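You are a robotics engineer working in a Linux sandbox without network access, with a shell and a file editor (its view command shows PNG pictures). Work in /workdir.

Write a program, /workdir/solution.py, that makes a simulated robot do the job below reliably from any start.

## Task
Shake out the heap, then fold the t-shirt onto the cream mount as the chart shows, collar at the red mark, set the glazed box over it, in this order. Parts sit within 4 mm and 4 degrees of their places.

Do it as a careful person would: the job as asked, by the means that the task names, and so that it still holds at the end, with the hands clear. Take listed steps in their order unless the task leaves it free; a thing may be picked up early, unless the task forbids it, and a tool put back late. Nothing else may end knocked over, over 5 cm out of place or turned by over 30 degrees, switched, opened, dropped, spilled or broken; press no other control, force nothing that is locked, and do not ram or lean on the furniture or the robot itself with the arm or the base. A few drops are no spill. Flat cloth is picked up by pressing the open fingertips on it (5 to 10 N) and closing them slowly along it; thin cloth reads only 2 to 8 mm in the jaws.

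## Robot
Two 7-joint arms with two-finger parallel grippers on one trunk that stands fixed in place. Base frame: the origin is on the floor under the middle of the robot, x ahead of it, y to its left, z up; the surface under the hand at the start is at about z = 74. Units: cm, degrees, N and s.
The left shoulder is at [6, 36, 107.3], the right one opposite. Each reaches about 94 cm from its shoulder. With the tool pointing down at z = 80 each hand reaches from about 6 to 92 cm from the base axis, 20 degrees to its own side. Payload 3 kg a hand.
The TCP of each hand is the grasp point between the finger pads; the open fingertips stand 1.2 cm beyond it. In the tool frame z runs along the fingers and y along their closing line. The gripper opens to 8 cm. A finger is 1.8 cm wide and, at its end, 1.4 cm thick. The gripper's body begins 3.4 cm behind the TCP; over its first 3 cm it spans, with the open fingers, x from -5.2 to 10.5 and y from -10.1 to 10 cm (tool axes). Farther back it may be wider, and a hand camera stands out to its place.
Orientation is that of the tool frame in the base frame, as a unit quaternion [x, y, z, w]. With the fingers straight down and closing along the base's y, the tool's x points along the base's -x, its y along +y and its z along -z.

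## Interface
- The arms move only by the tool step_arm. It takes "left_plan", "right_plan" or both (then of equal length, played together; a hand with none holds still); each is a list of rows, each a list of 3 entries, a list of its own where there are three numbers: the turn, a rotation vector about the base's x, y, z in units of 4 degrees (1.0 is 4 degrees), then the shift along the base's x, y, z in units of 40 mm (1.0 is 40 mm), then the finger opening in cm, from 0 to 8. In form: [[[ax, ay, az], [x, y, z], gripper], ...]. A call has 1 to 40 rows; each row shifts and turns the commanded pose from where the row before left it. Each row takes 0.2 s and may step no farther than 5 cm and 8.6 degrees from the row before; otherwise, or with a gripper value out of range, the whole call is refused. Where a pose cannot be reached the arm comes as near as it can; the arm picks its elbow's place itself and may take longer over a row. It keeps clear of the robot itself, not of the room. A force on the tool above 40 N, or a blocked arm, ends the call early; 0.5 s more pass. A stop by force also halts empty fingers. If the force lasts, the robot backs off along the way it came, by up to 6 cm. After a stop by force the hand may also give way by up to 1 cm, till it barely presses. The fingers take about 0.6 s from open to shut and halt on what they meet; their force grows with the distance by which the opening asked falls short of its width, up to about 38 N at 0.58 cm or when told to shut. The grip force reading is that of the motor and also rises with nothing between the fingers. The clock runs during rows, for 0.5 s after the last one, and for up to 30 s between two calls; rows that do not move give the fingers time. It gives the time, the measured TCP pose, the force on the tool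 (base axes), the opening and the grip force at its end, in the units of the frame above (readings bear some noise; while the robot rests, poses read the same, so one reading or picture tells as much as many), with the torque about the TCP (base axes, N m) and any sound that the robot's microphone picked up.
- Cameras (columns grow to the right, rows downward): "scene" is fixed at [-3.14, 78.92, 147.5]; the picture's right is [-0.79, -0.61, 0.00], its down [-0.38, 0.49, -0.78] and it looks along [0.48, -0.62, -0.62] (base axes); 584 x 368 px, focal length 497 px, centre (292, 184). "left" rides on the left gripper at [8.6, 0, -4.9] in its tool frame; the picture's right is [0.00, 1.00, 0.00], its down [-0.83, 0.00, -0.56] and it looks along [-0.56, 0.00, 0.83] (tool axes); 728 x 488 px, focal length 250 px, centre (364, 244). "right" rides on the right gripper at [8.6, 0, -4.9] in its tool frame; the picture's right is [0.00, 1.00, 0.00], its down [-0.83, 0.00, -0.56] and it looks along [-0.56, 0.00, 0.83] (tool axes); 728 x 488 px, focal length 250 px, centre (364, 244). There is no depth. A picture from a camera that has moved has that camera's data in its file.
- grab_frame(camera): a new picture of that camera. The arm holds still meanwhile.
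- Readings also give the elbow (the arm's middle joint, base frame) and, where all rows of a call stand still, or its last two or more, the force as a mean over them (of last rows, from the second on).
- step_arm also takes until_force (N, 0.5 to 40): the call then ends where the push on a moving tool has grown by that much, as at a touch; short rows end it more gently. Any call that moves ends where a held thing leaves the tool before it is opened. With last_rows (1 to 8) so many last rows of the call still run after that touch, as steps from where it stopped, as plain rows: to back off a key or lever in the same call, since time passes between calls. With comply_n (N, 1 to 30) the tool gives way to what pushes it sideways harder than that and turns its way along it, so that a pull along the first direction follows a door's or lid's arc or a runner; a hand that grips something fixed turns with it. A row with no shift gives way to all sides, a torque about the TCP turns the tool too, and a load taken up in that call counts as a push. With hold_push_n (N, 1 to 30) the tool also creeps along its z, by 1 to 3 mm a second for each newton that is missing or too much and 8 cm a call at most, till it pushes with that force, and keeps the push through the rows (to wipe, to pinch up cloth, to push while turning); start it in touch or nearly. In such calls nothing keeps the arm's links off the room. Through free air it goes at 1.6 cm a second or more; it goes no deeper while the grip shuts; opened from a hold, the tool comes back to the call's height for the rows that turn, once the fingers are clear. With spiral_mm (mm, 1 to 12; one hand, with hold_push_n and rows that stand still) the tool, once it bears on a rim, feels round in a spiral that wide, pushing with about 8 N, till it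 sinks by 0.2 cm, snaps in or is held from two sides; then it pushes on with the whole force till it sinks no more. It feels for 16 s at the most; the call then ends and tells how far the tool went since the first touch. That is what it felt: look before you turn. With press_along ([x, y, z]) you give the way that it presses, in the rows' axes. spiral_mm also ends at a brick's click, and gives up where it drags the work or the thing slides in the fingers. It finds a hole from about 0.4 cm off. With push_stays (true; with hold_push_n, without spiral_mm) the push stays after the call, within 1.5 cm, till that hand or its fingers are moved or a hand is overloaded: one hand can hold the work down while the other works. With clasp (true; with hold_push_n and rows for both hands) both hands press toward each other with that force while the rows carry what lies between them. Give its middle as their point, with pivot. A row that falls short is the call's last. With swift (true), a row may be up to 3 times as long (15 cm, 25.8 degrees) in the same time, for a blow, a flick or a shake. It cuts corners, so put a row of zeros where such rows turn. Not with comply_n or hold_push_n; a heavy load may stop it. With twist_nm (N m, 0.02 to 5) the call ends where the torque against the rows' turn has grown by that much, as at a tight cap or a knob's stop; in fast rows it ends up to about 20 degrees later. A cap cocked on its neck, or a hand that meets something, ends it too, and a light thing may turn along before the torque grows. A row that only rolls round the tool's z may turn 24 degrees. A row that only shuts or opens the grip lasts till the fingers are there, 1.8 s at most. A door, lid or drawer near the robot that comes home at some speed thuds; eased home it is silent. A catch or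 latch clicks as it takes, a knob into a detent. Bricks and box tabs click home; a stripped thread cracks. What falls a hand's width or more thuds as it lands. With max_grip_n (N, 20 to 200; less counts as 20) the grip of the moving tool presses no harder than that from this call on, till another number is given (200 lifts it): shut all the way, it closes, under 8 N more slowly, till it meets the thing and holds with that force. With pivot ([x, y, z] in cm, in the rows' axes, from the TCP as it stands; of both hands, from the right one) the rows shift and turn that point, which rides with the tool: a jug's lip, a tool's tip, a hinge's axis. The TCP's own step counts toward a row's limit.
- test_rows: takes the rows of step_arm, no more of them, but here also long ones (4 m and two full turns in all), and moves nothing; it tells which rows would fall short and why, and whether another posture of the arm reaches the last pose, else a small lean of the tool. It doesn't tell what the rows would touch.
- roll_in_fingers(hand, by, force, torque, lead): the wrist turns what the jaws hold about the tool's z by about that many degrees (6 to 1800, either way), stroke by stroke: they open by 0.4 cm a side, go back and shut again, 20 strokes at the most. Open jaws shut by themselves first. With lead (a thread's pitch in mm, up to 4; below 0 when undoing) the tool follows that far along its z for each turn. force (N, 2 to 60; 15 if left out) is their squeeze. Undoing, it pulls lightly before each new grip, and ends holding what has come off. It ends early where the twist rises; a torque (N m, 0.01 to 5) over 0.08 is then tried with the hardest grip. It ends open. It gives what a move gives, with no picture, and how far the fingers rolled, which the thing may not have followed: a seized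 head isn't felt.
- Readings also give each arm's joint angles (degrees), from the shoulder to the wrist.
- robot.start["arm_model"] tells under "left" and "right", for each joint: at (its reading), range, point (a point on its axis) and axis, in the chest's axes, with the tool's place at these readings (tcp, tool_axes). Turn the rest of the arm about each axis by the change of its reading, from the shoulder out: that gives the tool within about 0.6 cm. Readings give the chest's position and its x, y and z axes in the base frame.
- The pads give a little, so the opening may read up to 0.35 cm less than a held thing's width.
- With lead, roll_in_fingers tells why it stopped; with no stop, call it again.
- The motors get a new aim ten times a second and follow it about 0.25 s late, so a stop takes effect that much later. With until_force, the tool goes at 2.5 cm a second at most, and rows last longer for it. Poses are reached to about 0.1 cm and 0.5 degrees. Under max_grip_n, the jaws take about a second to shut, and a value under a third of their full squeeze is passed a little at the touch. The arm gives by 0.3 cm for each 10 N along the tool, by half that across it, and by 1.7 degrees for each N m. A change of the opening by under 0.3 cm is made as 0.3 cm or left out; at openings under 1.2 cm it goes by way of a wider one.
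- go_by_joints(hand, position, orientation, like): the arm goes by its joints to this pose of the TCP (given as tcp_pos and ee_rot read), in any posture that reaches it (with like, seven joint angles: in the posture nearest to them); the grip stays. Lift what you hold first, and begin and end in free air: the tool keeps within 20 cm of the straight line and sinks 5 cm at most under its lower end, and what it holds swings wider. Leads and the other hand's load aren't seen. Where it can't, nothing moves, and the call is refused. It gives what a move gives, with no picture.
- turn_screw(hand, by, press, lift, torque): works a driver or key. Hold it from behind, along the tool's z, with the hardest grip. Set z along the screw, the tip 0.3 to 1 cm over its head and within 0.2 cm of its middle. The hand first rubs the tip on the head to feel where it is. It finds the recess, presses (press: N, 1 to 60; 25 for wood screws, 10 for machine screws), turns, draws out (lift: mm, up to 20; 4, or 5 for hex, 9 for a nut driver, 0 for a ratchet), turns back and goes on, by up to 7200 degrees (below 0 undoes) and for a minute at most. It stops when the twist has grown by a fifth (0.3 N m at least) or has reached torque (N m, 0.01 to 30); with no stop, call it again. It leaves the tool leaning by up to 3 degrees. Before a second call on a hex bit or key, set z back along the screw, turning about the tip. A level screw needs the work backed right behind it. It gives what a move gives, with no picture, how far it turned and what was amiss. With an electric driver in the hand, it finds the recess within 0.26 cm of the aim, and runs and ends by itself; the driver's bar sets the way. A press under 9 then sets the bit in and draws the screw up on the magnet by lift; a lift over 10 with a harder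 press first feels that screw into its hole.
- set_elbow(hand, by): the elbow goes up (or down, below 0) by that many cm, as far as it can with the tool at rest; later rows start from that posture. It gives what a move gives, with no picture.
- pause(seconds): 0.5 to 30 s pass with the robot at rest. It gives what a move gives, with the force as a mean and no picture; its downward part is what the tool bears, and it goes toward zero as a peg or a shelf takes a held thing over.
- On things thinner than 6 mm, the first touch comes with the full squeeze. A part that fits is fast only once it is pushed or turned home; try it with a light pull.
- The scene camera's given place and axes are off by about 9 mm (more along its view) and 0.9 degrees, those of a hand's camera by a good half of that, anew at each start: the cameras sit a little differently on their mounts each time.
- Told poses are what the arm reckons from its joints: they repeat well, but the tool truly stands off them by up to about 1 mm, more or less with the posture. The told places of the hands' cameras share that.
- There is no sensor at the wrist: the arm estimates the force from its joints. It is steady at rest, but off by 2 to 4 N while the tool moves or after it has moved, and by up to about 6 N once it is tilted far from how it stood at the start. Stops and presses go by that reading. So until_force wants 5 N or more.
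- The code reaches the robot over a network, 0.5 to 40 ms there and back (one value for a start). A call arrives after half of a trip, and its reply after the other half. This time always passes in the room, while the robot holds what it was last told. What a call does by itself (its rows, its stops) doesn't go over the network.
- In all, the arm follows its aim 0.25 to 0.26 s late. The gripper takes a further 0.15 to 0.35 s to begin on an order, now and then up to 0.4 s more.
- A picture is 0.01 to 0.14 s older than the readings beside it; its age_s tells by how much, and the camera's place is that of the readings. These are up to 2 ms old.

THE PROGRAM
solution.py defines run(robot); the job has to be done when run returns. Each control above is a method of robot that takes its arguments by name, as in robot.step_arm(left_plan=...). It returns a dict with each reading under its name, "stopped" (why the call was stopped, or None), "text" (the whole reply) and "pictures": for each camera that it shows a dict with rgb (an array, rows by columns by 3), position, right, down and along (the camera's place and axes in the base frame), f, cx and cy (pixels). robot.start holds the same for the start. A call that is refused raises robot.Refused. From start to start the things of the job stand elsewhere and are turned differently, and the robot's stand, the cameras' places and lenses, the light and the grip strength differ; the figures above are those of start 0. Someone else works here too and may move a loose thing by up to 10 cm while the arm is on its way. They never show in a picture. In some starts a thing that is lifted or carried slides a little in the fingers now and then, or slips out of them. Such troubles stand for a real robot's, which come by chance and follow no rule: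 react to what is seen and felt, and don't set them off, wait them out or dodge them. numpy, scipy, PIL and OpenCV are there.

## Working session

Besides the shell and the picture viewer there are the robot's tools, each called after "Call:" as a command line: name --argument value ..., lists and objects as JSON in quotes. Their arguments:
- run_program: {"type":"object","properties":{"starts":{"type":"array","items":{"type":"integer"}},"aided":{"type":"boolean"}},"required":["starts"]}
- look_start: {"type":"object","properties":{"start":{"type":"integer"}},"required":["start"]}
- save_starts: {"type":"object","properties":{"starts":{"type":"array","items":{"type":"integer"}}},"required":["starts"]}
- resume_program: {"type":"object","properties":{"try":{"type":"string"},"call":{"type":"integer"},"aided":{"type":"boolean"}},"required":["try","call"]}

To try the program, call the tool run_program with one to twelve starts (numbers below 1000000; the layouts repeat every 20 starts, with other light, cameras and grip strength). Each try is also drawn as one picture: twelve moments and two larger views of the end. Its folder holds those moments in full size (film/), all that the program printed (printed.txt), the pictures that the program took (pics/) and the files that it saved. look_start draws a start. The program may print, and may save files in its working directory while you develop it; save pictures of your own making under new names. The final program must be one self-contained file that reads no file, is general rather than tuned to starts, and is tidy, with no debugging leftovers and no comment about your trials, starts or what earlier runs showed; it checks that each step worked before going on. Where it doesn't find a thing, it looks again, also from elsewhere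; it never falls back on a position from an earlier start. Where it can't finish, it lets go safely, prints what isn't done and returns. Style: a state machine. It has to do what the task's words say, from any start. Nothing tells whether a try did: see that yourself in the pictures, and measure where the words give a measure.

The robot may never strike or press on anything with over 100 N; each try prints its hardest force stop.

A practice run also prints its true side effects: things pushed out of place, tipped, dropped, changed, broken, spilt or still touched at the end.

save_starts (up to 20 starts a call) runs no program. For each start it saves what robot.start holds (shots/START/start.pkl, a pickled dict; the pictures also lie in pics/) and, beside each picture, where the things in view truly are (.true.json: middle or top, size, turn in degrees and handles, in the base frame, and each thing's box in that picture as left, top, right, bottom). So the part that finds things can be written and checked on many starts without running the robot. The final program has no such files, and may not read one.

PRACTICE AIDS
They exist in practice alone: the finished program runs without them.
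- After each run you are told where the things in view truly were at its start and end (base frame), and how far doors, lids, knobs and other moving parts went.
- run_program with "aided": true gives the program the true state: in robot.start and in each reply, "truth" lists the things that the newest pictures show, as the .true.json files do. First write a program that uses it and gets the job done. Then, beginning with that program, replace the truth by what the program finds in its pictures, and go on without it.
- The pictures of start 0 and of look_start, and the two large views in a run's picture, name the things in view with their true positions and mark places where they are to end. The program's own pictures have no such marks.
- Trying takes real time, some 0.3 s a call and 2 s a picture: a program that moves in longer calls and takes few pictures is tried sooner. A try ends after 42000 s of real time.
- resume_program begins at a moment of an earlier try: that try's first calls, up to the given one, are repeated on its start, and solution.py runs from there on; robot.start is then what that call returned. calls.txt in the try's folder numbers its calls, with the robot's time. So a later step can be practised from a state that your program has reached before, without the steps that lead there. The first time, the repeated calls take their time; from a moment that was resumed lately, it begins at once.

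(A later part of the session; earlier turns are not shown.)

```bash
cd /workdir; cat src/g_box.py src/h_run.py src/c_cloth.py
```

```text
    # ---- the box

    def grip_wall(self, hand, box, facing, pitch=0.0):
        """Takes the rim in the middle of the wall that faces this way; returns the box as last seen."""
        arms = self.arms

        def grip(seen, lift, lean):
            normal = wrap(seen.yaw, 90, facing)
            depth = np.abs(seen.axes @ heading(normal)) @ seen.size / 2 - BOX_WALL / 2
            return pose(seen.centre + depth * heading(normal), seen.z + grip_height(pitch) + lift, normal - 90, lean)

        box = fit_rect(self.look(hand, grip(box, 5, 28), gap=4), box, sides=2)
        if not box:
            raise Trouble("the box is no longer where it was seen")
        arms.line({hand: grip(box, 3, pitch)}).still([hand]).play()
        arms.line({hand: grip(box, 0, pitch)}, step=0.7).still([hand]).still([hand], gap=0).play()
        if abs(arms.read(hand, "finger_gap") - BOX_WALL) > 0.4:
            raise Trouble("the rim is not between the fingers")
        return box

    def slide_box(self, hand, box, route):
        """Slides the gripped box through (centre, turn from its first yaw) waypoints, tipped a little so it can't jam."""
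        start, arm = self.arms.pose[hand], self.arms.pose[hand][:2] - box.centre
        here, tip = np.append(box.centre, 0.0), np.array([0, 0, 0.75, 0, 0, 2.0])
        self.arms.line({hand: start + tip}, step=0.4)
        for centre, turn in route:
            there = np.append(centre, turn)
            rows = math.ceil(max(norm((there - here)[:2]) / 2.5, abs(there[2] - here[2]) / 7, 0.5))
            for x, y, angle in np.linspace(here, there, rows + 1)[1:]:
                xy = [x, y] + norm(arm) * heading(angle_of(arm) + angle)
                self.arms.row({hand: pose(xy, start[2], start[3] + angle, start[4]) + tip})
            here = there
        self.arms.still([hand]).line({hand: self.arms.pose[hand] - 0.85 * tip}, step=0.4).play()
        if self.arms.read(hand, "finger_gap") < 0.6:
            raise Trouble("the box slipped from the fingers")
        self.box = replace(box, centre=here[:2], yaw=box.yaw + here[2])

    def leave_box(self, hand):
        self.arms.still([hand], gap=3.5).shift([hand], z=5, step=2.5).play()

    def park_box(self):
        """Slides the box into the far right corner, long wall to the robot: that frees the table for the shirt."""
        corner = np.array([self.back - BOX_SIZE[1] / 2 - 2, self.bay[1]])
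        box, view = self.find("right", find_box, self.box.centre, 38, "box")
        self.box, askew = box, wrap(90 - box.yaw, 180)
        if box.centre[0] > corner[0] - 2.5 and box.centre[1] < corner[1] + 5:
            view = self.look("right", camera_over((self.front + 22, self.middle - 5), TABLE + 42, pitch=10))
            self.far = free_depth(view, self.front, self.right + 3, self.middle + 28)
            return self.sort_out
        if box.centre[0] > self.bay[0] + 4 or (norm(box.centre - self.bay) < 3 and abs(askew) < 10):
            box = self.grip_wall("right", box, 180)
            askew = wrap(askew, 90)
            self.slide_box("right", box, [((box.centre[0], corner[1]), askew), (corner, askew)])
        else:
            facing = wrap(box.yaw, 90, 100)
            box = self.grip_wall("right", box, facing)
            turn = wrap(askew, 180, 135 - facing)
            clear, square = (box.centre[0], min(box.centre[1], self.bay[1] + 3)), max(0, 90 - facing)
            route = [(clear, 0), (clear, square), (self.bay, square), (self.bay, turn)]
            self.slide_box("right", box, route + [(corner, turn)] if facing + turn > 135 else route)
        self.leave_box("right")
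        return self.park_box

    def fetch_box(self):
        """Slides the box out of its corner to where the left hand can take its long wall."""
        self.untwist()
        box = self.box = self.find("right", find_box, self.box.centre, 38, "box")[0]
        if box.centre[0] > self.front + 26 and box.centre[1] < self.bay[1] + 12:
            facing = wrap(box.yaw, 90, 180 if box.centre[0] > self.bay[0] + 4 else 110)
            box = self.grip_wall("right", box, facing)
            turn = 90 - facing
            route = [(self.bay, 0), (self.bay, turn), (self.bay + [-11, 3], turn), (self.bay + [-12, 14], turn)]
            self.slide_box("right", box, route)
            self.leave_box("right")
        return self.set_box

    def tilted(self, foot, z, yaw, angle):
        """The left hand's pose when the box stands on its right lower edge, whose middle is at foot."""
        rim = [0, BOX_SIZE[1] - BOX_WALL / 2, BOX_HEIGHT + grip_height(CARRY_PITCH)]
        offset = (about(UP, yaw) * about([1, 0, 0], angle)).apply(rim)
        return {"left": pose(foot + offset[:2], z + offset[2], yaw, CARRY_PITCH, angle)}

    def set_box(self):
        """Brings the box beside the mount with the left hand, and sets it over the shirt from there."""
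        self.see_mount()
        self.travel({"right": pose((self.front + 20, self.right - 18), TABLE + 32, 20)}).play()
        self.box, _ = self.find("left", find_box, self.box.centre, 38, "box")
        box = self.grip_wall("left", self.box, wrap(self.box.yaw, 180) + 90, CARRY_PITCH)
        self.slide_box("left", box, [(self.mount.world((-3, -27)), wrap(self.mount.yaw - box.yaw, 180))])
        return self.hoist_box(self.mount.world((-3, -27 - BOX_SIZE[1] / 2)), TABLE, self.mount.yaw)

    def reset_box(self):
        """Takes the box up again from where it rests on the mount's edge or on the shirt."""
        box = self.grip_wall("left", self.box, self.box.yaw + 90, CARRY_PITCH)
        return self.hoist_box(box.world((0, -BOX_SIZE[1] / 2)), self.foot_height, box.yaw)

    def hoist_box(self, foot, floor, yaw):
        """The rim gives too little hold to carry the box level: it is tipped up, carried hanging and tipped down.

        Still slightly tipped, it is then stirred in a shrinking spiral, so that it drops round the mount.
        """
        arms, mount, steep = self.arms, self.mount, 70
        seat, across, clear = mount.world((0, -BOX_SIZE[1] / 2)), mount.axes[1], max(floor, BACK_TOP) + 1
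        for angle in (1.5, 4, 8, *range(13, steep, 6), steep, steep, steep):
            arms.row(self.tilted(foot, floor - 0.15 * min(1, angle / 8), yaw, angle))
        arms.line(self.tilted(foot, clear, yaw, steep), step=0.7)
        arms.line(self.tilted(seat + 0.3 * across, clear, mount.yaw, steep), step=2.0, turn=4).still(["left"], rows=2)
        for angle in (*range(steep, 10, -4), 8, 6, 6, 6):
            height, inward = np.interp(angle, [25, 58, steep], [-0.2, 0, 0.7]), np.interp(angle, [10, 30], [0, 0.3])
            arms.row(self.tilted(seat + inward * across, BACK_TOP + height, mount.yaw, angle))
        for share in np.linspace(0, 1, 20):
            arms.row(self.tilted(seat + (0.5 - 0.35 * share) * heading(-90 + 855 * share), BACK_TOP - 0.2, mount.yaw, 6))
        for angle in (6, 4.5, 3, 2, 1, 0.4, 0.4):
            arms.row(self.tilted(seat, BACK_TOP - 0.2 * angle / 6, mount.yaw, angle))
        arms.play_or_back_out("left")
        self.leave_box("left")
        self.box = replace(self.box, centre=mount.centre)
        return self.check_box

    def check_box(self):
        """Measures the rim's corners: the box is set where it stands level on the back, round the mount."""
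        box, _ = self.find("left", lambda view: find_box(view, BACK_TOP), self.box.centre, 36, "box")
        views = [self.look("left", camera_over(box.centre + offset, box.z + 24)) for offset in ((-4, 8), (4, 0), (-4, -8))]
        box, rim = rim_heights(views, replace(box, yaw=wrap(box.yaw, 180)))
        self.box, self.foot_height = replace(box, z=rim[::2].mean()), rim[1::2].mean() - BOX_HEIGHT
        raised = rim - BOX_HEIGHT - BACK_TOP
        if norm(box.centre - self.mount.centre) < 0.8 and abs(box.yaw - self.mount.yaw) < 3 and raised.max() < 0.35:
            return None
        return self.set_box if raised.max() < -0.45 else self.reset_box

    # ---- when a step has failed

    def release_all(self):
        """Puts down the cloth that the hands hold, over the table, and takes them up and apart."""
        arms = self.arms
        arms.forget()
        shut = [hand for hand in HANDS if arms.gap[hand] == 0]
        drop = min((arms.pose[hand][2] for hand in shut), default=0) - MOUNT_TOP - 2.5
        if drop > 5 and any(0.08 < arms.read(hand, "finger_gap") < 0.75 for hand in shut):
            with suppress(Trouble):
                arms.shift(shut, step=4.5, x=self.front + 16 - np.mean([arms.pose[hand][0] for hand in shut]), z=-drop).send()
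        arms.still(HANDS, gap=3.5).shift(HANDS, step=1.5, z=2.5)
        arms.line({hand: within_reach(hand, moved(p, z=max(0.0, TABLE + 14 - p[2]))) for hand, p in arms.pose.items()}, step=3)
        arms.line({hand: within_reach(hand, moved(p, y=SIDE[hand] * np.clip(20 + (self.middle - p[1]) * SIDE[hand], 0, 25)))
                   for hand, p in arms.pose.items()}, step=4.9).send()

    def recover(self, state):
        """Frees the hands; returns the state from which to go on after this one has failed."""
        for step in (self.release_all, self.untwist):
            with suppress(Trouble):
                step()
        spreading = state in (self.shake_out, self.spread, self.lay_by_hem, self.turn_over)
        folding = state in (self.fold_sides, self.slide_strip, self.fold_top, self.smooth_collar, self.carry_shirt)
        if (spreading or folding) and self.failed[state.__name__] % 4 == 0:  # begins anew
            self.tail = None
            return self.sort_out
        if spreading:
            self.spreads += 1
            return self.sort_out
        if state in (self.slide_strip, self.fold_top):
            return self.fold_sides
        return self.check_box if state in (self.set_box, self.reset_box) else state

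    def undone(self, state):
        """What is left of the job in this state."""
        if state in (self.fetch_box, self.set_box, self.reset_box, self.check_box):
            return "the box is not set over the shirt"
        return "the shirt is not folded onto the mount, and the box is not set over it"

    def work(self):
        """Goes from state to state till the job is done, or till trying on is of no use."""
        state, visits = self.survey, Counter()
        while state:
            name = state.__name__
            visits[name] += 1
            worn_out = self.pinches >= MOST_PINCHES and state == self.sort_out
            if worn_out or self.failed[name] >= MOST_FAILURES or visits[name] > MOST_VISITS.get(name, 40):
                print(f"Not done: {self.undone(state)}.")
                return
            try:
                state = state()
                self.failed[name] = 0
            except Trouble as trouble:
                print(f"{name}: {trouble}")
                self.failed[name] += 1
                state = self.recover(state)
        print("Done: the folded shirt lies on the mount, under the box.")


def run(robot):
    Job(robot).work()


# ---------------------------------------------------------------- the shirt in pictures

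SHIRT_HALF_WIDTH = 12.3
SHIRT_LENGTH = 34.1
SHIRT_TOP = ((0, 33.1), (4.2, SHIRT_LENGTH), (SHIRT_HALF_WIDTH, 30.1))  # neck, collar and shoulder: across from the middle, up from the hem
FOLDED_SIZE = (18.0, 15.0)


def cloth_masks(view, z):
    """The shirt, the star on its front and the bare wood, on the fine grid, and the cells that the picture covers."""
    colours, inside = view.sample(at(FINE.points, z))
    red, green, blue = np.moveaxis(np.log(colours), -1, 0)
    yellow = 2 * green - red - blue
    wood = inside & (red - blue > 0.3) & (yellow < 0.33)
    cloth = inside & (yellow > np.median(yellow[wood]) + 0.22) & (red - blue > 0.7)
    cloth = cv2.morphologyEx(cloth.astype(np.uint8), cv2.MORPH_OPEN, np.ones((3, 3), np.uint8))
    beside = cv2.morphologyEx(cloth, cv2.MORPH_CLOSE, np.ones((31, 31), np.uint8)) > 0
    star = inside & beside & (blue - red > 0.28) & (colours[..., 2] > 45)
    return cv2.morphologyEx(cloth | star, cv2.MORPH_CLOSE, np.ones((3, 3), np.uint8)) > 0, star, wood, inside


class Shape:
    """The shirt as it is seen from above, in front of a given x."""

    def __init__(self, view, z, far):
        cloth, star, _, inside = cloth_masks(view, z)
        self.z, self.mask = z, binary_fill_holes(largest(cloth & (FINE.points[..., 0] < far)))
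        self.area, self.star = (self.mask.sum() * FINE.cell ** 2, (star & self.mask).sum() * FINE.cell ** 2)
        self.whole = self.area > 60 and inside[binary_dilation(self.mask, iterations=3)].all()
        if self.area > 0:
            self.points, self.outline = FINE.points[self.mask], FINE.outline(self.mask)
            self.centre = self.points.mean(axis=0)

    def corner(self, direction, near=None, radius=4.0):
        """The outline's farthest point in a direction, and the way in which the cloth points there."""
        points = self.outline if near is None else self.outline[norm(self.outline - near) < radius]
        if not len(points):
            raise Trouble("a corner of the shirt is not where it was laid")
        reach = points @ heading(direction)
        tip = points[reach.argmax()]
        tip = points[(reach > reach.max() - 0.25) & (norm(points - tip) < 2)].mean(axis=0)
        return tip, angle_of(tip - self.points[norm(self.points - tip) < 5].mean(axis=0))

    def matches(self, view, point):
        """Whether a close view shows the cloth round a point as this shape has it."""
        cloth, _, wood, _ = cloth_masks(view, self.z)
        near = (cloth | wood) & (norm(FINE.points - point) < 5)
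        return (cloth != self.mask)[near].sum() <= 0.2 * near.sum()

    def hem(self):
        """The corners and the outward direction of a near edge that is straight, as long as the hem and has square sides."""
        ring = self.outline
        bends = cv2.approxPolyDP(ring.astype(np.float32), 0.45, True)[:, 0]
        bends = [int(norm(ring - bend).argmin()) for bend in bends]
        best_error, best = 1.0, None
        for first, last in permutations(bends, 2):
            a, b = ring[first], ring[last]
            width = norm(b - a)
            if abs(width - 2 * SHIRT_HALF_WIDTH) > 3.2:
                continue
            frame = Rect((a + b) / 2, angle_of(b - a), (width, 0), TABLE)
            local = frame.local(np.roll(ring, -first, axis=0))
            inward = np.sign(frame.local(self.centre)[1])
            if abs(wrap(frame.yaw + 90 * inward)) > 50:
                continue
            edge, rest = np.split(local * [1, inward], [(last - first) % len(ring)])
            sides = [part[:np.argmax(norm(part - part[0]) > 5.5) + 1] for part in (rest, rest[::-1])]
            slants = [angle_of((side[-1] - side[len(side) // 4]) * [sign, 1]) - 90 for side, sign in zip(sides, (1, -1))]
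            error = max(np.abs(edge[:, 1]).max() / 1.6, np.abs(slants).max() / 30, abs(sum(slants)) / 42)
            error += abs(width - 2 * SHIRT_HALF_WIDTH) / 12
            if error < best_error:
                best_error, best = error, (a, b, frame.yaw - 90 * inward)
        if not best:
            return None
        a, b, outward = best
        diagonals = [outward + wrap(angle_of(p - q) - outward) / 2 for p, q in ((a, b), (b, a))]
        return [self.corner(d, p)[0] for p, d in zip((a, b), diagonals)], outward

    def distance(self, points):
        """How far points lie outside the outline; below zero inside."""
        if not hasattr(self, "field"):
            self.field = FINE.cell * (distance_transform_edt(~self.mask) - distance_transform_edt(self.mask))
        return map_coordinates(self.field, ((points - FINE.origin) / FINE.cell).T, order=1, mode="nearest")

    def extent(self, frame, axis, low, high):
        """The least and the greatest place of the cloth along one of the frame's axes, within a band of the other."""
        local = frame.local(self.points)
        band = local[(local[:, 1 - axis] >= low) & (local[:, 1 - axis] <= high), axis]
        return (band.min(), band.max()) if len(band) else (np.nan, np.nan)


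def fit_shirt(shape, folds, front):
    """Fits the outline of a shirt whose collar is toward the robot, without its sleeves; folds are side: distance.

    Returns its frame (origin at the middle of the hem, first axis toward the collar), by how much
    it falls short in length, and the misfit of the top, of the sides and of the hem.
    """
    halves = {side: folds.get(side, SHIRT_HALF_WIDTH) for side in (1, -1)}
    across = np.arange(1.0 - min(halves[-1], 11), min(halves[1], 11) - 0.9, 0.5)
    top = np.column_stack([np.interp(np.abs(across), *zip(*SHIRT_TOP)), across])
    hem = np.column_stack([np.zeros_like(across), across])
    sides = np.array([(v, side * half) for side, half in halves.items() for v in np.arange(4, 28 if side in folds else 15, 0.5)])
    weights = np.where(np.abs(sides[:, 1]) < SHIRT_HALF_WIDTH, 0.4, 1.0)

    def parts(p):
        frame = Rect(p[:2], p[2], (0, 0), TABLE)
        points = frame.world(top - [p[3], 0])
        points[:, 0] = np.maximum(points[:, 0], front - 1)  # what hangs over the table's edge looks shorter
        on_top = shape.distance(points)
        on_top = np.where(points[:, 0] > front - 1, on_top, np.maximum(on_top, 0))
        return on_top, shape.distance(frame.world(sides)), shape.distance(frame.world(hem))

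    def errors(p):
        on_top, on_sides, on_hem = parts(p)
        return np.concatenate([0.6 * on_top, weights * on_sides, 0.6 * on_hem, [0.1 * p[3]]])

    p = [*(shape.centre + [17, (halves[1] - halves[-1]) * 0.65]), 180.0, 0.0]
    for scale in (2.0, 0.5):
        p = least_squares(errors, p, loss="soft_l1", f_scale=scale, x_scale=[1, 1, 4, 1]).x
    return Rect(p[:2], p[2], (0, 0), TABLE), p[3], [np.percentile(np.abs(part), 85) for part in parts(p)]


def fit_packet(shape, yaw):
    """The rectangle that a folded shirt fills, and whether it is neat: of the chart's size, square and face up."""
    rect = Rect(shape.centre, yaw, (0, 0), shape.z)
    for _ in range(3):
        half = np.ptp(rect.local(shape.points), axis=0) / 2
        along, across = np.linspace(-0.7, 0.6, 14) * half[0], np.linspace(-0.7, 0.7, 14) * half[1]
        sides = np.array([shape.extent(rect, 1, v - 0.3, v + 0.3) for v in along])
        ends = np.array([shape.extent(rect, 0, u - 0.3, u + 0.3) for u in across])
        low = np.array([np.nanmedian(ends[:, 0]), np.nanmedian(sides[:, 0])])
        high = np.array([np.nanpercentile(ends[:, 1], 75), np.nanmedian(sides[:, 1])])
        slope = theilslopes(np.nan_to_num(sides.mean(axis=1)), along)[0]
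        rect = Rect(rect.world((low + high) / 2), rect.yaw + math.degrees(slope), tuple(high - low), shape.z)
    sticking_out = (np.abs(rect.local(shape.outline)) - np.array(rect.size) / 2).max()
    return rect, (np.abs(np.subtract(rect.size, FOLDED_SIZE)).max() < 2.3 and sticking_out < 1.4
                  and shape.area > 0.88 * np.prod(rect.size) and shape.star > 5)


def collar_height(views, packet, floor):
    """How high the collar's end of a folded shirt stands: the height at which the grain of two views matches best."""
    points = packet.world(np.moveaxis(np.mgrid[-5.5:-0.5:0.12, -6:6:0.12], 0, -1) + [packet.size[0] / 2, 0])
    heights, scores = np.arange(0, 7, 0.2), []
    for height in heights:
        a, b = (np.log(view.sample(at(points, floor + height))[0][..., :2].sum(axis=-1)) for view in views)
        a, b = a - gaussian_filter(a, 3), b - gaussian_filter(b, 3)
        scores.append(gaussian_filter(a * b, 5) / np.sqrt(gaussian_filter(a * a, 5) * gaussian_filter(b * b, 5) + 1e-12))
    best = np.max(scores, axis=0)
    return np.percentile(heights[np.argmax(scores, axis=0)][best >= np.percentile(best, 20)], 92)
```

```bash
cd /workdir; cat src/b_see.py; cat dev/exp_c.py dev/hooks.py dev/mk.sh
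```

```text
# ---------------------------------------------------------------- pictures

WOOD_TINT = np.array([1.25, 1.05, 0.76])


class View:
    """A hand camera's picture. Fix is the camera's offset and turn from where it is told to be; gains undo its colour cast."""

    def __init__(self, picture, fix, gains=1.0):
        self.picture = picture
        self.rgb = (cv2.GaussianBlur(picture["rgb"].astype(np.float32), (0, 0), 0.8) + 4.0) * np.float32(gains)
        self.f, self.middle = picture["f"], np.array([picture["cx"], picture["cy"]]) - 0.5
        self.correct(fix)

    def correct(self, fix):
        told = np.array([self.picture[k] for k in ("right", "down", "along")]).T
        self.position = self.picture["position"] + told @ fix[:3]
        self.axes = told @ Rot.from_rotvec(fix[3:], degrees=True).as_matrix()

    def project(self, points):
        local = (points - self.position) @ self.axes
        return self.f * local[..., :2] / np.maximum(local[..., 2:], 1e-3) + self.middle

    def ground(self, pixels, z):
        rays = at((pixels - self.middle) / self.f, 1.0) @ self.axes.T
        return (self.position + rays * ((z - self.position[2]) / rays[..., 2])[..., None])[..., :2]

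    def sample(self, points):
        """Colours seen at a 2-d array of points, and whether each is in the picture."""
        pixels = self.project(points).astype(np.float32)
        inside = ((pixels > 1) & (pixels < np.array(self.rgb.shape[1::-1]) - 2)).all(axis=-1)
        return cv2.remap(self.rgb, pixels, None, cv2.INTER_LINEAR, borderMode=cv2.BORDER_REPLICATE), inside


class Grid:
    """A map of the table seen from above: rows run along x, columns along y."""

    def __init__(self, cell):
        self.cell, self.origin = cell, np.array([5.0, -45.0])
        self.points = self.world(np.moveaxis(np.indices((int(95 / cell), int(155 / cell))), 0, -1))

    def world(self, cells):
        return self.origin + self.cell * np.asarray(cells, float)

    def outline(self, mask):
        contour = max(cv2.findContours(mask.astype(np.uint8), cv2.RETR_EXTERNAL, cv2.CHAIN_APPROX_NONE)[0], key=len)
        return self.world(contour[:, 0, ::-1])


COARSE, FINE = Grid(0.5), Grid(0.2)


def search_rect(view, size, z, bands):
    """The level rectangle that best matches bands of (from, to, weight), measured outward from its edge."""
    colours, inside = view.sample(at(COARSE.points, z))
    blue = np.log(colours[..., 2])
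    blue = np.where(inside, blue, np.median(blue[inside])).astype(np.float32)
    reach = int((norm(np.array(size)) / 2 + 4) / COARSE.cell)
    offsets = (np.moveaxis(np.indices((2 * reach + 1,) * 2), 0, -1) - reach) * COARSE.cell
    best_score, best = -np.inf, None
    for yaw in range(-90, 90, 4):
        rect = Rect(np.zeros(2), yaw, size, z)
        outward = np.abs(rect.local(offsets)) - np.array(size) / 2
        halves = []
        for axis in (0, 1):
            masks = [(outward[..., axis] >= a) & (outward[..., axis] < b) & (outward[..., 1 - axis] < 0) for a, b, _ in bands]
            kernel = sum(weight * mask / mask.sum() for mask, (_, _, weight) in zip(masks, bands))
            halves.append(cv2.filter2D(blue, -1, kernel.astype(np.float32)))
        score = np.minimum(*halves) + 0.3 * np.maximum(*halves)
        cell = np.unravel_index(score.argmax(), score.shape)
        if score[cell] > best_score:
            best_score, best = score[cell], replace(rect, centre=COARSE.world(cell))
    return best


def edge_points(view, rect, reach, count=24):
    """Where bright turns dark across the rectangle's border: pixels, with the outward normal of their side."""
    spots, normals = rect.border(count)
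    steps = np.arange(-reach - 0.25, reach + 0.25, 0.03)
    colours, inside = view.sample(at(rect.world(spots[:, None] + steps[:, None] * normals[:, None]), rect.z))
    blue = colours[..., 2]
    fall = blue[:, :-12] - blue[:, 12:]
    peak, rows = fall.argmax(axis=1), np.arange(len(spots))
    near = np.abs(np.arange(fall.shape[1]) - peak[:, None]) < 12
    weights = np.maximum(fall - 0.6 * fall[rows, peak][:, None], 1e-6) * near
    offsets = (weights * steps[6:-6]).sum(axis=1) / weights.sum(axis=1)
    good = inside.all(axis=1) & (fall[rows, peak] > 0.1 * blue[rows, peak])
    return view.project(at(rect.world(spots + offsets[:, None] * normals), rect.z))[good], normals[good]


def edge_errors(view, rect, pixels, normals):
    local = rect.local(view.ground(pixels, rect.z))
    return (local * normals).sum(axis=1) - np.abs(normals) @ np.array(rect.size) / 2


def fit_rect(view, rect, sides=3):
    """The rectangle moved onto its edges in the picture; None where fewer of its sides show."""
    for reach in (1.2, 0.6, 0.4):
        pixels, normals = edge_points(view, rect, reach)
        if len(pixels) < 14:
            return None

        def errors(p):
            return np.append(edge_errors(view, replace(rect, centre=p[:2], yaw=p[2]), pixels, normals) - p[3], p[3])

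        fit = least_squares(errors, [*rect.centre, rect.yaw, 0.0], loss="cauchy", f_scale=0.12)
        rect = replace(rect, centre=fit.x[:2], yaw=fit.x[2])
    close = normals[np.abs(fit.fun[:-1]) < 0.2]
    shown = np.array([(close @ n > 0.5).sum() >= 8 for n in ([1, 0], [0, 1], [-1, 0], [0, -1])])
    return rect if shown.sum() >= sides and shown[::2].any() and shown[1::2].any() and abs(fit.x[3]) < 0.7 else None


def find_mount(view):
    return fit_rect(view, search_rect(view, MOUNT_SIZE, MOUNT_TOP, [(-2, 0, 0.5), (0, 1.5, -1), (2.2, 3.5, 0.5)]))


def find_box(view, foot=TABLE):
    return fit_rect(view, search_rect(view, BOX_SIZE, foot + BOX_HEIGHT, [(-2.6, -1.6, -0.5), (-1.2, 0, 1), (0.4, 1.5, -0.5)]))


def fit_camera(views, rect, finder, along):
    """The camera's fix, and the rectangle, that make several views of it agree; None if they don't.

    The search begins with the camera shifted along its view by the given distance.
    """
    p = np.array([0, 0, along, 0, 0, 0, *rect.centre, rect.yaw, 0.0])
    for view in views:
        view.correct(p[:6])

    def errors(p, scale):
        fitted, parts = replace(rect, centre=p[6:8], yaw=p[8]), []
        for view in views:
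            view.correct(p[:6])
        for view, edge in edges:
            parts.append(edge_errors(view, fitted, *edge) - p[9] * (view.position[2] - rect.z) / 30)
        parts = np.concatenate(parts)
        return np.concatenate([np.sign(parts) * scale * np.sqrt(np.log1p((parts / scale) ** 2)), 0.1 * p[:6], p[9:]])

    for scales in ((1.0, 0.2), (0.2, 0.05)):
        found = [(view, fit_rect(view, rect, sides=4) or finder(view)) for view in views]
        edges = [(view, edge_points(view, replace(r, yaw=wrap(r.yaw, 180, rect.yaw)), 0.4)) for view, r in found if r]
        if len(edges) < 3:
            return None
        for scale in scales:
            p = least_squares(errors, p, args=(scale,)).x
        misfit, rect = np.median(np.abs(errors(p, 1.0))), replace(rect, centre=p[6:8], yaw=p[8])
    return (p[:6], rect) if misfit < 0.06 and np.abs(p[:6]).max() < 3.2 else None


def rim_heights(views, box):
    """The heights of the rim's four corners, from views taken from different places."""
    edges = [edge_points(view, box, 0.9) for view in views]

    def errors(p):
        rect, parts = replace(box, centre=p[:2], yaw=p[2]), []
        for view, (pixels, normals) in zip(views, edges):
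            z = p[3] + rect.local(view.ground(pixels, p[3])) @ p[4:6]
            parts.append(edge_errors(view, replace(rect, z=z), pixels, normals) - p[6])
        return np.concatenate(parts)

    p = least_squares(errors, [*box.centre, box.yaw, box.z, 0, 0, 0], loss="cauchy", f_scale=0.08).x
    corners = np.array([[1, 1], [1, -1], [-1, 1], [-1, -1]]) * np.array(box.size) / 2
    return replace(box, centre=p[:2], yaw=p[2]), p[3] + corners @ p[4:6]


def colour_gains(views, rect):
    """The gains that give the table round this rectangle the tint of wood."""
    outward = (np.abs(rect.local(COARSE.points)) - np.array(rect.size) / 2).max(axis=-1)
    ring = (outward > 4) & (outward < 9)
    colours = np.vstack([colours[inside & ring] for colours, inside in (view.sample(at(COARSE.points, TABLE)) for view in views)])
    tints = colours / np.cbrt(colours.prod(axis=1, keepdims=True))
    tint = np.median(tints, axis=0)
    for _ in range(5):
        tint = np.median(tints[np.argsort(norm(tints - tint))[:len(tints) // 3]], axis=0)
    return WOOD_TINT / tint


def wood_mask(view):
    """The bare table top on the coarse grid; cloth lying on it counts too."""
    colours, inside = view.sample(at(COARSE.points, TABLE))
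    warm = colours[..., 0] / colours[..., 2] > 0.86 * WOOD_TINT[0] / WOOD_TINT[2]
    mask = (inside & warm & (colours[..., 1] > 30)).astype(np.uint8)
    return cv2.morphologyEx(mask, cv2.MORPH_OPEN, np.ones((3, 3), np.uint8)) > 0


def largest(mask):
    count, labels, stats, _ = cv2.connectedComponentsWithStats(mask.astype(np.uint8), connectivity=4)
    return labels == 1 + stats[1:, cv2.CC_STAT_AREA].argmax() if count > 1 else mask


def table_edges(views):
    """The x of the table's front edge, the y of its right end and the x of its back edge."""
    top = largest(sum(wood_mask(view).astype(int) for view in views) >= 2)
    xs, ys = COARSE.points[:, 0, 0], COARSE.points[0, :, 1]
    front = np.median(xs[top.argmax(axis=0)][top.sum(axis=0) > 20])
    right = np.median(ys[top.argmax(axis=1)][top.sum(axis=1) > 20])
    corner = (ys > right + 2) & (ys < right + 26)
    return front, right, np.percentile(xs[::-1][top[::-1].argmax(axis=0)][corner], 85)


def free_depth(view, front, y_low, y_high):
    """The x at which the first thing stands behind the free strip of table between two y."""
    xs, ys = COARSE.points[:, 0, 0], COARSE.points[0, :, 1]
    taken = ~wood_mask(view)[:, (ys > y_low) & (ys < y_high)]
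    taken[xs < front + 28] = False
    return np.percentile(xs[taken.argmax(axis=0)], 20) - COARSE.cell / 2


import functools
JOB = [None]
fmt = lambda v: "(%.1f %.1f y%.1f s%.1fx%.1f)" % (*v.centre, v.yaw, *v.size) if isinstance(v, Rect) else str(np.round(v, 1).tolist())


class Timeout(Exception):
    pass


def logged(fn, label):
    def f(shape, *a):
        out = fn(shape, *a)
        job, t = JOB[0], truth("shirt") or {}
        if label == "pk" and os.environ.get("NEAT"): out = out[0], True
        if label == "rim":
            say(job, "  rim", fmt(out[0]), np.round(out[1], 2).tolist())
        elif label == "ch":
            say(job, "  ch #%d %.1f true top %s neck %s" % (job.robot.calls, out, t.get("top_z"), t.get("neck", [0] * 3)[2]))
        elif label == "pk":
            say(job, "  pk #%d A%.0f st%.0f" % (job.robot.calls, shape.area, shape.star), fmt(out[0]), out[1], "true", np.round(np.subtract(t.get("centre", [0, 0])[:2], (truth("cream") or {}).get("centre", [0, 0])[:2]), 1).tolist(), t.get("top_z"))
        else:
            say(job, "  fit%d #%d st%.0f" % (len(a[0]), job.robot.calls, shape.star), "%.1f %.1f y%.0f" % (*out[0].centre, out[0].yaw), fmt(out[1]), fmt(out[2]), fmt(shape.extent(out[0], 1, 17, 34)))
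        return out
    return f


fit_shirt, fit_packet, rim_heights = logged(fit_shirt, "fit"), logged(fit_packet, "pk"), logged(rim_heights, "rim")
collar_height = logged(collar_height, "ch")


class Dev(Job):
    V = START // 20 if START >= 0 else 0
    LAND, RISE, OPEN = ((3.3, 1.0, 2.0), (4.0, 0.2, 2.6))[V % 2]
    DEPTH, TILT = ((4.2, 10), (3.4, 12))[V // 2 % 2]

    def check_hold(self, hands):
        if self.tail == LENGTHWISE and len(self.folds) == 2:
            for h in hands: self.view(h)
            print("g", *(self.arms.read(h, "finger_gap") for h in hands), end=" ")
        super().check_hold(hands)


def staged(name):
    plain = getattr(Job, name)

    @functools.wraps(plain)
    def state(self):
        if os.environ.get("FLAT") and name == "sort_out" and not self.pinches: self.tail, self.shirt_y, self.pinches = int(os.environ.get("TAIL", 0)), self.middle, 1
        if os.environ.get("STRIP") and name == "sort_out" and not hasattr(self, "folds"):
            self.folds = {1: 7.5, -1: 7.5}
            return self.fold_sides
        w = time.time() - T0
        if w > CAPS[0] and name in ("shake_out", "spread") or w > CAPS[1] and name in ("lay_by_hem", "turn_over") or w > CAPS[2] and name in ("fold_sides", "fold_top"):
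            raise Timeout
        self.robot.log.write("STATE %s\n" % name)
        try:
            nxt = plain(self)
        except Trouble as e:
            print("t=%.0f w=%d #%d TROUBLE" % (self.arms.reading["time"], time.time() - T0, self.robot.calls), end=" ")
            self.robot.log.write("TROUBLE %s %s\n" % (e, hands_line(self.arms)))
            raise
        if name in ("shake_out", "spread"): print(name[:2], end=" ")
        elif name in ("lay_by_hem", "turn_over", "slide_strip", "fold_top", "carry_shirt", "set_box", "reset_box"): print(name, end=" ")
        return nxt
    setattr(Dev, name, state)


CAPS = (7200, 9300, 12500)
for _n in "survey park_box sort_out shake_out spread lay_by_hem turn_over fold_sides slide_strip fold_top smooth_collar carry_shirt centre_shirt fetch_box set_box reset_box check_box".split():
    staged(_n)


def run(robot):
    job = JOB[0] = Dev(Spy(robot))
    try:
        job.work()
    except Timeout:
        say(job, "out of time")


# ================================================================ development hooks
import os, re, time
START = int(re.search(r"start(\d+)", os.getcwd()).group(1)) if "start" in os.getcwd() else -1
T0 = time.time()
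TRUTH = {}


def truth(name):
    return next((t for n, t in TRUTH.items() if name in n), None)


def say(job, *a):
    print("t=%.1f w=%d" % (job.arms.reading["time"], time.time() - T0), *a, flush=True)


def hands_line(arms, hands=HANDS):
    return " | ".join("%s %s F%s g%.2f/%.0f" % (h[0], np.round(arms.pose[h], 1).tolist(), arms.read(h, "contact_force"), arms.read(h, "finger_gap"), arms.read(h, "finger_force")) for h in HANDS if h in hands)


def eout(r, h):
    w = np.array(r[h + "_tcp_pos"]) - Rot.from_quat(r[h + "_ee_rot"]).apply([0, 0, 20.7]) - SHOULDER[h]
    return SIDE[h] * (np.array(r[h + "_elbow"]) - SHOULDER[h])[:2] @ heading(angle_of(w) + 90)


class Spy:
    def __init__(self, robot):
        self.robot, self.start, self.Refused, self.calls = robot, robot.start, robot.Refused, 0
        self.log = open("log.txt", "w")
        for t in robot.start.get("truth") or []:
            TRUTH[t["name"]] = t

    def __getattr__(self, name):
        def call(**kw):
            self.calls += 1
            r = getattr(self.robot, name)(**kw)
            for t in r.get("truth") or []:
                TRUTH[t["name"]] = t
            if name == "grab_frame":
                self.log.write("%d frame %s %s\n" % (self.calls, kw["camera"], [{k: v for k, v in t.items() if k in ("centre", "yaw", "tilt", "own_corners", "neck", "lies_open", "top_z", "corners")} for t in r.get("truth") or [] if "chart" not in t["name"] and "tray" not in t["name"] and "back" not in t["name"]]))
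            elif name == "test_rows":
                self.log.write("%d test %s\n" % (self.calls, r["text"][:300]))
            else:
                notes = [l for l in r["text"].split("\n") if not re.match(r"(time|left_|right_|chest|left joints allow|right joints allow|head pan)", l)]
                self.log.write("%d t=%.1f w=%d n=%d %s %s %s\n" % (self.calls, r["time"], time.time() - T0, len(kw.get("left_plan") or kw.get("right_plan") or []), [k for k in kw if "plan" not in k], " | ".join("%s %s F%s M%s g%.2f/%.0f J%s E%.0f" % (h[0], r[h + "_tcp_pos"], r[h + "_contact_force"], r[h + "_moment"], r[h + "_finger_gap"], r[h + "_finger_force"], np.round(r[h + "_joint angles"]).astype(int).tolist(), eout(r, h)) for h in HANDS if h + "_plan" in kw or kw.get("hand") == h), notes or ""))
            self.log.flush()
            return r
        return call
#!/bin/bash
cd /workdir; cat src/*.py dev/hooks.py dev/$1 > solution.py; python3 -m pyflakes solution.py 2>/dev/null; python3 -c "import ast;ast.parse(open('solution.py').read())"; date
```

```bash
cd /workdir; cat dev/seq.py; cat dev/c.py; cat dev/lg.py; cat dev/kin.py; cat dev/exp_t.py; ls runs | tail -14; cat runs/022_start777/printed.txt; python3 dev/seq.py 022_start777
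```

```text
"""seq.py RUN... : top-down crops of every overhead look, one row per run, with true corners"""
import sys; sys.path.insert(0,'/workdir/dev')
from off import *
C=core()
def crop(run,c,label,px=3.0,z=74.6):
    F=frames(run); v=C.View(pic(F[c]),np.zeros(6)); s=int(run.split('start')[1]); m=truth(s)['cream mount']['centre']; t=shirt(run,c)
    cy=t['centre'][1] if t else 0
    x1,y1=m[0]+19,cy+25
    g=np.moveaxis(np.indices((int(46*px),int(50*px))),0,-1)/px; P=np.array([x1,y1])-g
    col,ins=v.sample(C.at(P,z)); im=np.ascontiguousarray((col*ins[...,None]).clip(0,255).astype(np.uint8))
    if t:
        for p,k in zip(t['own_corners']+[t['neck']],[(255,0,0),(255,0,0),(0,0,255),(0,0,255),(0,255,0)]):
            cv2.circle(im,(int((y1-p[1])*px),int((x1-p[0])*px)),2,k,-1)
    cv2.putText(im,label,(2,10),0,0.36,(255,255,255)); return im
if __name__=='__main__':
    px=float(os.environ.get('PX',3)); cols=int(os.environ.get('COLS',10)); ims=[]
    for r in sys.argv[1:]:
        r=os.path.basename(sorted(glob.glob(f'/workdir/runs/*{r}'))[-1]); S=states(r); F=frames(r); prev=r[-3:]; row=[]
        for st in S:
            cs=[c for c in F if st[1]<=c<=st[2]]
            if st[0]=='sort_out' and cs: row.append(crop(r,cs[-1],f'{prev} #{cs[-1]}',px))
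            elif st[0]=='flip_hem' and cs: row.append(crop(r,cs[-1],f'flip #{cs[-1]}',px))
            if st[0] not in ('sort_out','survey','park_box'): prev=st[0][:7]+('!' if st[3] else '')
        ims+=row+[np.zeros_like(row[0])]*(-len(row)%cols)
    montage(ims,cols)
"""c.py cols scale run:call,call ... -> pics/t.png (pictures by call number)"""
import sys; sys.path.insert(0,'/workdir/dev')
from off import *
from PIL import ImageDraw
cols, sc = int(sys.argv[1]), float(sys.argv[2]); ims=[]
for a in sys.argv[3:]:
    r, ps = a.split(':'); r=os.path.basename(sorted(glob.glob(f'/workdir/runs/*{r}'))[-1]); F=frames(r); cs=[]
    for p in ps.split(','):
        lo,_,hi=p.partition('-'); cs+=[c for c in F if int(lo)<=c<=int(hi or lo)]
    for c in cs:
        im=Image.open(F[c]+'.png').convert('RGB')
        if 'scene' not in F[c]: im=im.rotate(180)
        w,h=int(728*sc),int(488*sc); k=min(w/im.width,h/im.height); im=im.resize((int(im.width*k),int(im.height*k)),Image.LANCZOS)
        ImageDraw.Draw(im).text((3,3),f'{r[-3:]} #{c} {F[c].split("_")[-1]}',fill=(255,0,255)); ims.append(np.array(im))
montage(ims,cols)
import sys,re
run,lo,hi=sys.argv[1],int(sys.argv[2]),int(sys.argv[3]); W=int(sys.argv[4]) if len(sys.argv)>4 else 330
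n=0
for l in open(f'/workdir/runs/{run}/log.txt'):
    m=re.match(r'(\d+) ',l)
    if m: n=int(m.group(1))
    if lo<=n<=hi and ' frame ' not in l:
        l=re.sub(r' M\[[^\]]*\]','',l); l=re.sub(r'(\d\.\d)\d+',r'\1',l).replace(', ',',').replace(" w="," w")
        print(l.strip()[:W])
"""Offline arm model and a mock robot for dry runs."""
import pickle, numpy as np
from scipy.spatial.transform import Rotation as Rot
S = pickle.load(open('/workdir/shots/0/start.pkl', 'rb'))
M = S['arm_model']; CH = np.array([0, 0, 107.3])

def fk(h, q):
    m = M[h]; R = np.eye(3); t = np.zeros(3); pts = []; axs = []
    for a, p, q0, qi in zip(m['axis'], m['point'], m['at'], q):
        a = np.array(a); p = np.array(p)
        pts.append(R @ p + t + CH); axs.append(R @ a)
        Ri = Rot.from_rotvec(a / np.linalg.norm(a) * np.radians(qi - q0)).as_matrix()
        t = R @ (p - Ri @ p) + t; R = R @ Ri
    return R @ np.array(m['tcp']) + t + CH, R @ np.array(m['tool_axes']).T, np.array(pts), np.array(axs)

def ik(h, p, R, q, iters=30):
    q = np.array(q, float); rng = np.array(M[h]['range'])
    for _ in range(iters):
        x, Rx, pts, axs = fk(h, q)
        e = np.r_[p - x, 20 * Rot.from_matrix(R @ Rx.T).as_rotvec()]
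        if np.linalg.norm(e) < 0.02: break
        J = np.vstack([np.cross(axs, x - pts).T, 20 * axs.T])
        mid = rng.mean(1); half = (rng[:, 1] - rng[:, 0]) / 2
        w = 1 - 0.97 * np.abs((q - mid) / half) ** 6
        Jw = J * w
        Jp = Jw.T @ np.linalg.inv(Jw @ Jw.T + 4 * np.eye(6))
        dq = w * (Jp @ e)
        g = -((q - mid) / half) ** 5 * 0.03; g[2] += -0.002 * np.radians(q[2])
        dq += g - w * (Jp @ (J @ g))
        q = np.clip(q + np.degrees(np.clip(dq, -0.2, 0.2)), rng[:, 0], rng[:, 1])
    x, Rx, pts, axs = fk(h, q)
    return q, np.linalg.norm(p - x), np.degrees(Rot.from_matrix(R @ Rx.T).magnitude()), pts


class Mock:
    """Kinematic stand-in: follows rows, reports IK misses; truth comes from a callback."""
    class Refused(Exception): pass
    def __init__(self, s, truth=None, picture=None, verbose=True):
        import json, copy
        self.start = pickle.load(open(f'/workdir/shots/{s % 20}/start.pkl', 'rb'))
        T = {}
        for c in ('scene', 'left', 'right'):
            for t in json.load(open(f'/workdir/shots/{s % 20}/pics/000_{c}.true.json'))['things']: T[t['name']] = t
        self.T = T; self.truth = truth; self.picture = picture; self.t = 0.0
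        self.p = {h: np.array(self.start[h + '_tcp_pos']) for h in ('left', 'right')}
        self.r = {h: Rot.from_quat(self.start[h + '_ee_rot']) for h in self.p}
        self.q = {h: np.array(self.start[h + '_joint angles']) for h in self.p}
        self.g = {h: 8.0 for h in self.p}; self.calls = 0
    def state(self):
        d = {'stopped': None, 'text': '', 'time': self.t, 'pictures': {}}
        for h in self.p:
            d.update({h + '_tcp_pos': self.p[h].round(2).tolist(), h + '_ee_rot': self.r[h].as_quat().tolist(), h + '_contact_force': [0, 0, 0], h + '_moment': [0, 0, 0],
                      h + '_finger_gap': max(self.g[h], 0.4), h + '_finger_force': 0, h + '_joint angles': self.q[h].round().tolist()})
        return d
    def step_arm(self, left_plan=None, right_plan=None, swift=False, **kw):
        plans = {h: p for h, p in (('left', left_plan), ('right', right_plan)) if p}
        assert plans and len({len(p) for p in plans.values()}) == 1
        assert not (swift and 'hold_push_n' in kw)
        n = len(next(iter(plans.values()))); assert 1 <= n <= 40; self.calls += 1
        for i in range(n):
            for h, p in plans.items():
                a, s, g = p[i]; k = 3 if swift else 1
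                assert np.linalg.norm(a) * 4 <= 8.6 * k and np.linalg.norm(s) * 4 <= 5 * k and 0 <= g <= 8, (h, p[i])
                self.p[h] = self.p[h] + 4 * np.array(s); self.r[h] = Rot.from_rotvec(4 * np.array(a), degrees=True) * self.r[h]; self.g[h] = g
                self.q[h], e, an, pts = ik(h, self.p[h], self.r[h].as_matrix(), self.q[h], 12)
                if e > 0.5 or an > 2: print('      IK miss', h, self.p[h].round(1), round(e, 1), round(an), self.q[h].round())
            self.t += 0.2
        self.t += 0.5
        return self.state()
    def pause(self, seconds):
        self.t += seconds; return self.state()
    def grab_frame(self, camera):
        return {'stopped': None, 'truth': self.truth(self) if self.truth else list(self.T.values()), 'pictures': {camera: self.picture(self, camera)} if self.picture else {}}


HALF = [(0, 0), (12.3, 0), (12.3, 9), (11.8, 19.5), (14.4, 17.8), (19.2, 23.6), (12.3, 30.1), (4.2, 34.1), (0, 33.1)]
OUT = np.array(HALF + [(-u, v) for u, v in HALF[-2:0:-1]], float)[:, ::-1]


class Fake(Shape):
    def __init__(self, poly):
        m = np.zeros(FINE.points.shape[:2], np.uint8)
        cv2.fillPoly(m, [np.round((np.array(poly) - FINE.origin) / FINE.cell).astype(np.int32)[:, ::-1]], 1)
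        self.mask, self.z, self.star, self.whole = m > 0, 74.4, 0, True
        self.area, self.points, self.outline = m.sum() * 0.04, FINE.points[m > 0], FINE.outline(m > 0)
        self.centre = self.points.mean(0)

    def matches(self, view, point):
        return True



def run(robot):
    class Dev(Job):
        TILT, DEPTH, LAND, RISE, OPEN = 10, 4.2, 3.3, 1.0, 2.0
        def pinch(self, bites, shape=None): raise Timeout
        def see_shirt(self, height=0.4): return self.shape
        def choose(self, options, then=None):
            out = ""
            for bites in options:
                if self.overreach(*(bite.pose(lift=-0.6) for bite in bites.values())) >= 0.1:
                    out += "x"; continue
                self.approach(bites).line({hand: bite.pose(lift=-0.6) for hand, bite in bites.items()}); then()
                low = min(p[h][0] for p, _ in self.arms.rows for h in HANDS)
                out += "o" if self.arms.reachable() else "."
            self.out.append(out + "(%.0f)" % low)
    class Timeout(Exception): pass
    job = Dev(Spy(robot)); a = job.arms
    front = (23.0, 28.0, 33.0)[START // 20 % 3]
    job.front, job.middle = front, (0.0, 1.0)[START % 2]
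    job.mount = Rect(np.array([front + 21, 58.5]), 0, MOUNT_SIZE, MOUNT_TOP); job.box = Rect(np.array([front + 48.2, -19.5]), 90, BOX_SIZE, 81)
    job.travel({h: pose((54, 42 * s), TABLE + 37, 0) for h, s in SIDE.items()}).send()
    for h in HANDS: a.take_posture(h, ELBOW_UP)
    job.spread_elbows()
    for F in (33.2, 35.6, 38.5):
        job.far = front + F
        hemx = job.farthest_pair(job.front + 32, TABLE + 2.3, 23, 90, -18)["left"][0] + 3.7
        job.out = []
        for dy in (0, -6, 6):
            flat = OUT * [-1, 1] + (hemx, dy)
            clip = lambda lo, hi: np.c_[flat[:, 0], np.clip(flat[:, 1] - dy, lo, hi) + dy]
            job.shape = Fake(clip(-7.7, 7.7)); job.folds = {1: 7.5, -1: 7.5}
            job.fold_sides(); over = job.overhang()
            if over > 0.3:
                job.shape = Fake(clip(-7.7, 7.7) + (over + 0.4, 0)); job.fold_sides()
            with suppress(Timeout): job.fold_top()
            if not dy:
                job.shape = Fake(flat); job.lies_flat(job.shape); job.out.append("T")
                with suppress(Timeout): job.turn_over()
        print(front, F, "hem %.1f over %.1f" % (hemx - front, over), *job.out, flush=True)
    job.travel({h: pose((54, 42 * s), TABLE + 37, 0) for h, s in SIDE.items()}).send()
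    for h in HANDS: a.take_posture(h, ELBOW_UP)
    out = []
    for hand, y in (("right", -7), ("right", 0), ("right", 6), ("left", 6.1)):
        for x in (18, 26):
            c = np.array([front + x, job.middle + y])
            for back in (9, 1): job.look(hand, camera_over(c - (back, 0), TABLE + 26), **job.rest(OTHER[hand]))
            start, end = (pose(c + (8.5 + v, 0), TABLE + h + 8, 0, -13) for v, h in ((-9, 4.1), (3, 3.6)))
            job.travel({hand: moved(start, z=-5)}, gap=7).line({hand: moved(start, z=-8)}).line({hand: moved(end, z=-8)})
            out.append("%s%d/%d:%s" % (hand[0], y, x, a.reachable()))
    print(*out)
mock_start46
mock_start47
mock_start48
mock_start52
mock_start53
mock_start54
mock_start55
mock_start56
mock_start57
mock_start58
mock_start59
mock_start6
mock_start7
mock_start8
t=35 w=95 #29 TROUBLE park_box: the box is no longer where it was seen
sh sp sp sp sh sp sp sp sh t=366.3 w=7328 out of time
```

View /workdir/pics/t.png

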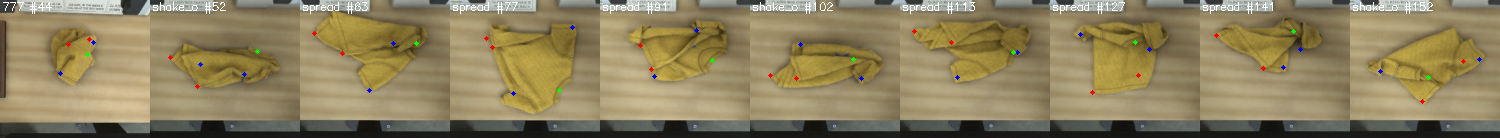

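```bash
cd /workdir; cat runs/022_start807/printed.txt | cut -c1-260; grep -n "STATE\|TROUBLE" runs/022_start807/log.txt | cut -c1-200 | head -60
```

```text
sh sh sp sh sp lay_by_hem t=216.4 w=4397   fit0 #102 st15 53.7 0.2 y178 0.4 [0.6, 0.8, 0.3] [-18.9, 20.3]
t=234 w=4468 #114 TROUBLE turn_over: the hands can't get at the cloth
t=247.7 w=4521   fit0 #120 st15 53.8 0.2 y178 0.5 [0.8, 0.8, 0.2] [-18.8, 20.4]
turn_over t=278 w=5265 #143 TROUBLE sort_out: the shirt is not to be seen
t=291 w=5307 #155 TROUBLE sort_out: the shirt is not to be seen
t=306.4 w=5350   fit0 #161 st0 53.6 -4.1 y179 0.2 [0.2, 0.5, 0.3] [-19.8, 20.6]
t=307.4 w=5353   fit0 #163 st0 53.6 -4.0 y179 -0.0 [0.2, 0.6, 0.2] [-20.0, 20.6]
t=336.8 w=5758   fit1 #176 st0 53.9 -4.9 y181 -0.0 [0.0, 0.7, 0.4] [-20.6, 8.1]
g 0.24 0.24 t=380.2 w=6336   fit2 #194 st0 53.7 -0.7 y181 -0.1 [0.0, 0.6, 0.2] [-7.5, 7.5]
slide_strip t=397.5 w=6570   fit2 #201 st0 57.5 -0.4 y182 1.0 [0.5, 0.6, 0.7] [-7.4, 7.6]
slide_strip t=408.6 w=6726   fit2 #207 st0 57.7 -0.5 y182 1.9 [0.5, 0.6, 0.6] [-7.5, 7.7]
t=418 w=6768 #215 TROUBLE fold_top: the hands can't get at the cloth
t=431.6 w=6802   fit2 #221 st0 57.7 -0.5 y182 2.0 [0.5, 0.6, 0.6] [-7.5, 7.6]
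t=438 w=6834 #228 TROUBLE fold_top: the hands can't get at the cloth
t=452.7 w=6872   fit2 #234 st0 57.7 -0.4 y182 2.0 [0.5, 0.6, 0.6] [-7.5, 7.6]
t=461 w=6908 #241 TROUBLE fold_top: the hands can't get at the cloth
t=475.1 w=6945   fit2 #247 st0 57.7 -0.4 y182 2.0 [0.6, 0.6, 0.6] [-7.5, 7.6]
t=481 w=6978 #254 TROUBLE fold_top: the hands can't get at the cloth
sh t=513.8 w=7565 out of time
1:STATE survey
19:STATE park_box
28:STATE park_box
37:STATE park_box
42:STATE sort_out
45:STATE shake_out
52:STATE sort_out
55:STATE shake_out
62:STATE sort_out
65:STATE spread
75:STATE sort_out
78:STATE shake_out
88:STATE sort_out
91:STATE spread
101:STATE sort_out
104:STATE lay_by_hem
117:STATE sort_out
120:STATE turn_over
133:TROUBLE the hands can't get at the cloth l [50.0, 16.0, 88.0, 0.1, -0.0, 0.1] F[0.0, 1.0, 0.2] g7.98/0 | r [50.0, -16.0, 88.0, -0.1, 0.0, 0.0] F[0.0, 0.8, -0.6] g8.01/0
138:STATE sort_out
141:STATE turn_over
157:STATE sort_out
166:TROUBLE the shirt is not to be seen l [48.7, -14.3, 85.0, 0.3, 10.1, 0.1] F[0.7, 0.7, -0.8] g8.01/0 | r [28.5, -23.0, 79.2, 0.1, -0.2, 0.3] F[-0.7, 0.6, -0.7] g8.01/0
171:STATE sort_out
180:TROUBLE the shirt is not to be seen l [48.7, -14.3, 86.3, 0.3, 10.2, 0.1] F[0.3, 0.4, -2.2] g7.98/0 | r [37.8, -23.0, 85.7, 0.6, -0.7, 0.3] F[-0.1, 1.9, 0.4] g7.98/0
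185:STATE sort_out
188:STATE fold_sides
202:STATE fold_sides
221:STATE fold_sides
224:STATE slide_strip
230:STATE fold_sides
233:STATE slide_strip
238:STATE fold_sides
241:STATE fold_top
254:TROUBLE the hands can't get at the cloth l [50.0, 16.0, 88.0, 0.3, -0.0, 0.3] F[0.4, 1.9, 0.1] g8.01/0 | r [49.9, -16.1, 88.1, 0.3, -0.1, -0.3] F[-0.7, 0.6, -0.6] g8.01/0
259:STATE fold_sides
262:STATE fold_top
274:TROUBLE the hands can't get at the cloth l [49.9, 16.0, 88.1, -0.1, 0.2, -0.0] F[-0.4, 1.6, 0.2] g8.01/0 | r [50.0, -16.0, 88.1, -0.0, 0.5, 0.2] F[0.1, 1.2, -0.2] g8.01/0
279:STATE fold_sides
282:STATE fold_top
294:TROUBLE the hands can't get at the cloth l [50.0, 16.1, 87.9, 0.1, -0.2, 0.1] F[0.9, 1.5, 0.4] g7.98/0 | r [50.0, -16.0, 87.9, 0.3, 0.0, 0.0] F[0.2, 0.9, -0.7] g8.01/0
299:STATE fold_sides
302:STATE fold_top
314:TROUBLE the hands can't get at the cloth l [50.0, 15.9, 87.9, 0.3, 0.3, 0.1] F[-1.0, 1.1, 1.3] g7.98/0 | r [49.9, -16.0, 88.1, 0.1, -0.3, -0.3] F[-1.0, 1.6, -1.4] g8.01/0
319:STATE sort_out
322:STATE shake_out
329:STATE sort_out
```

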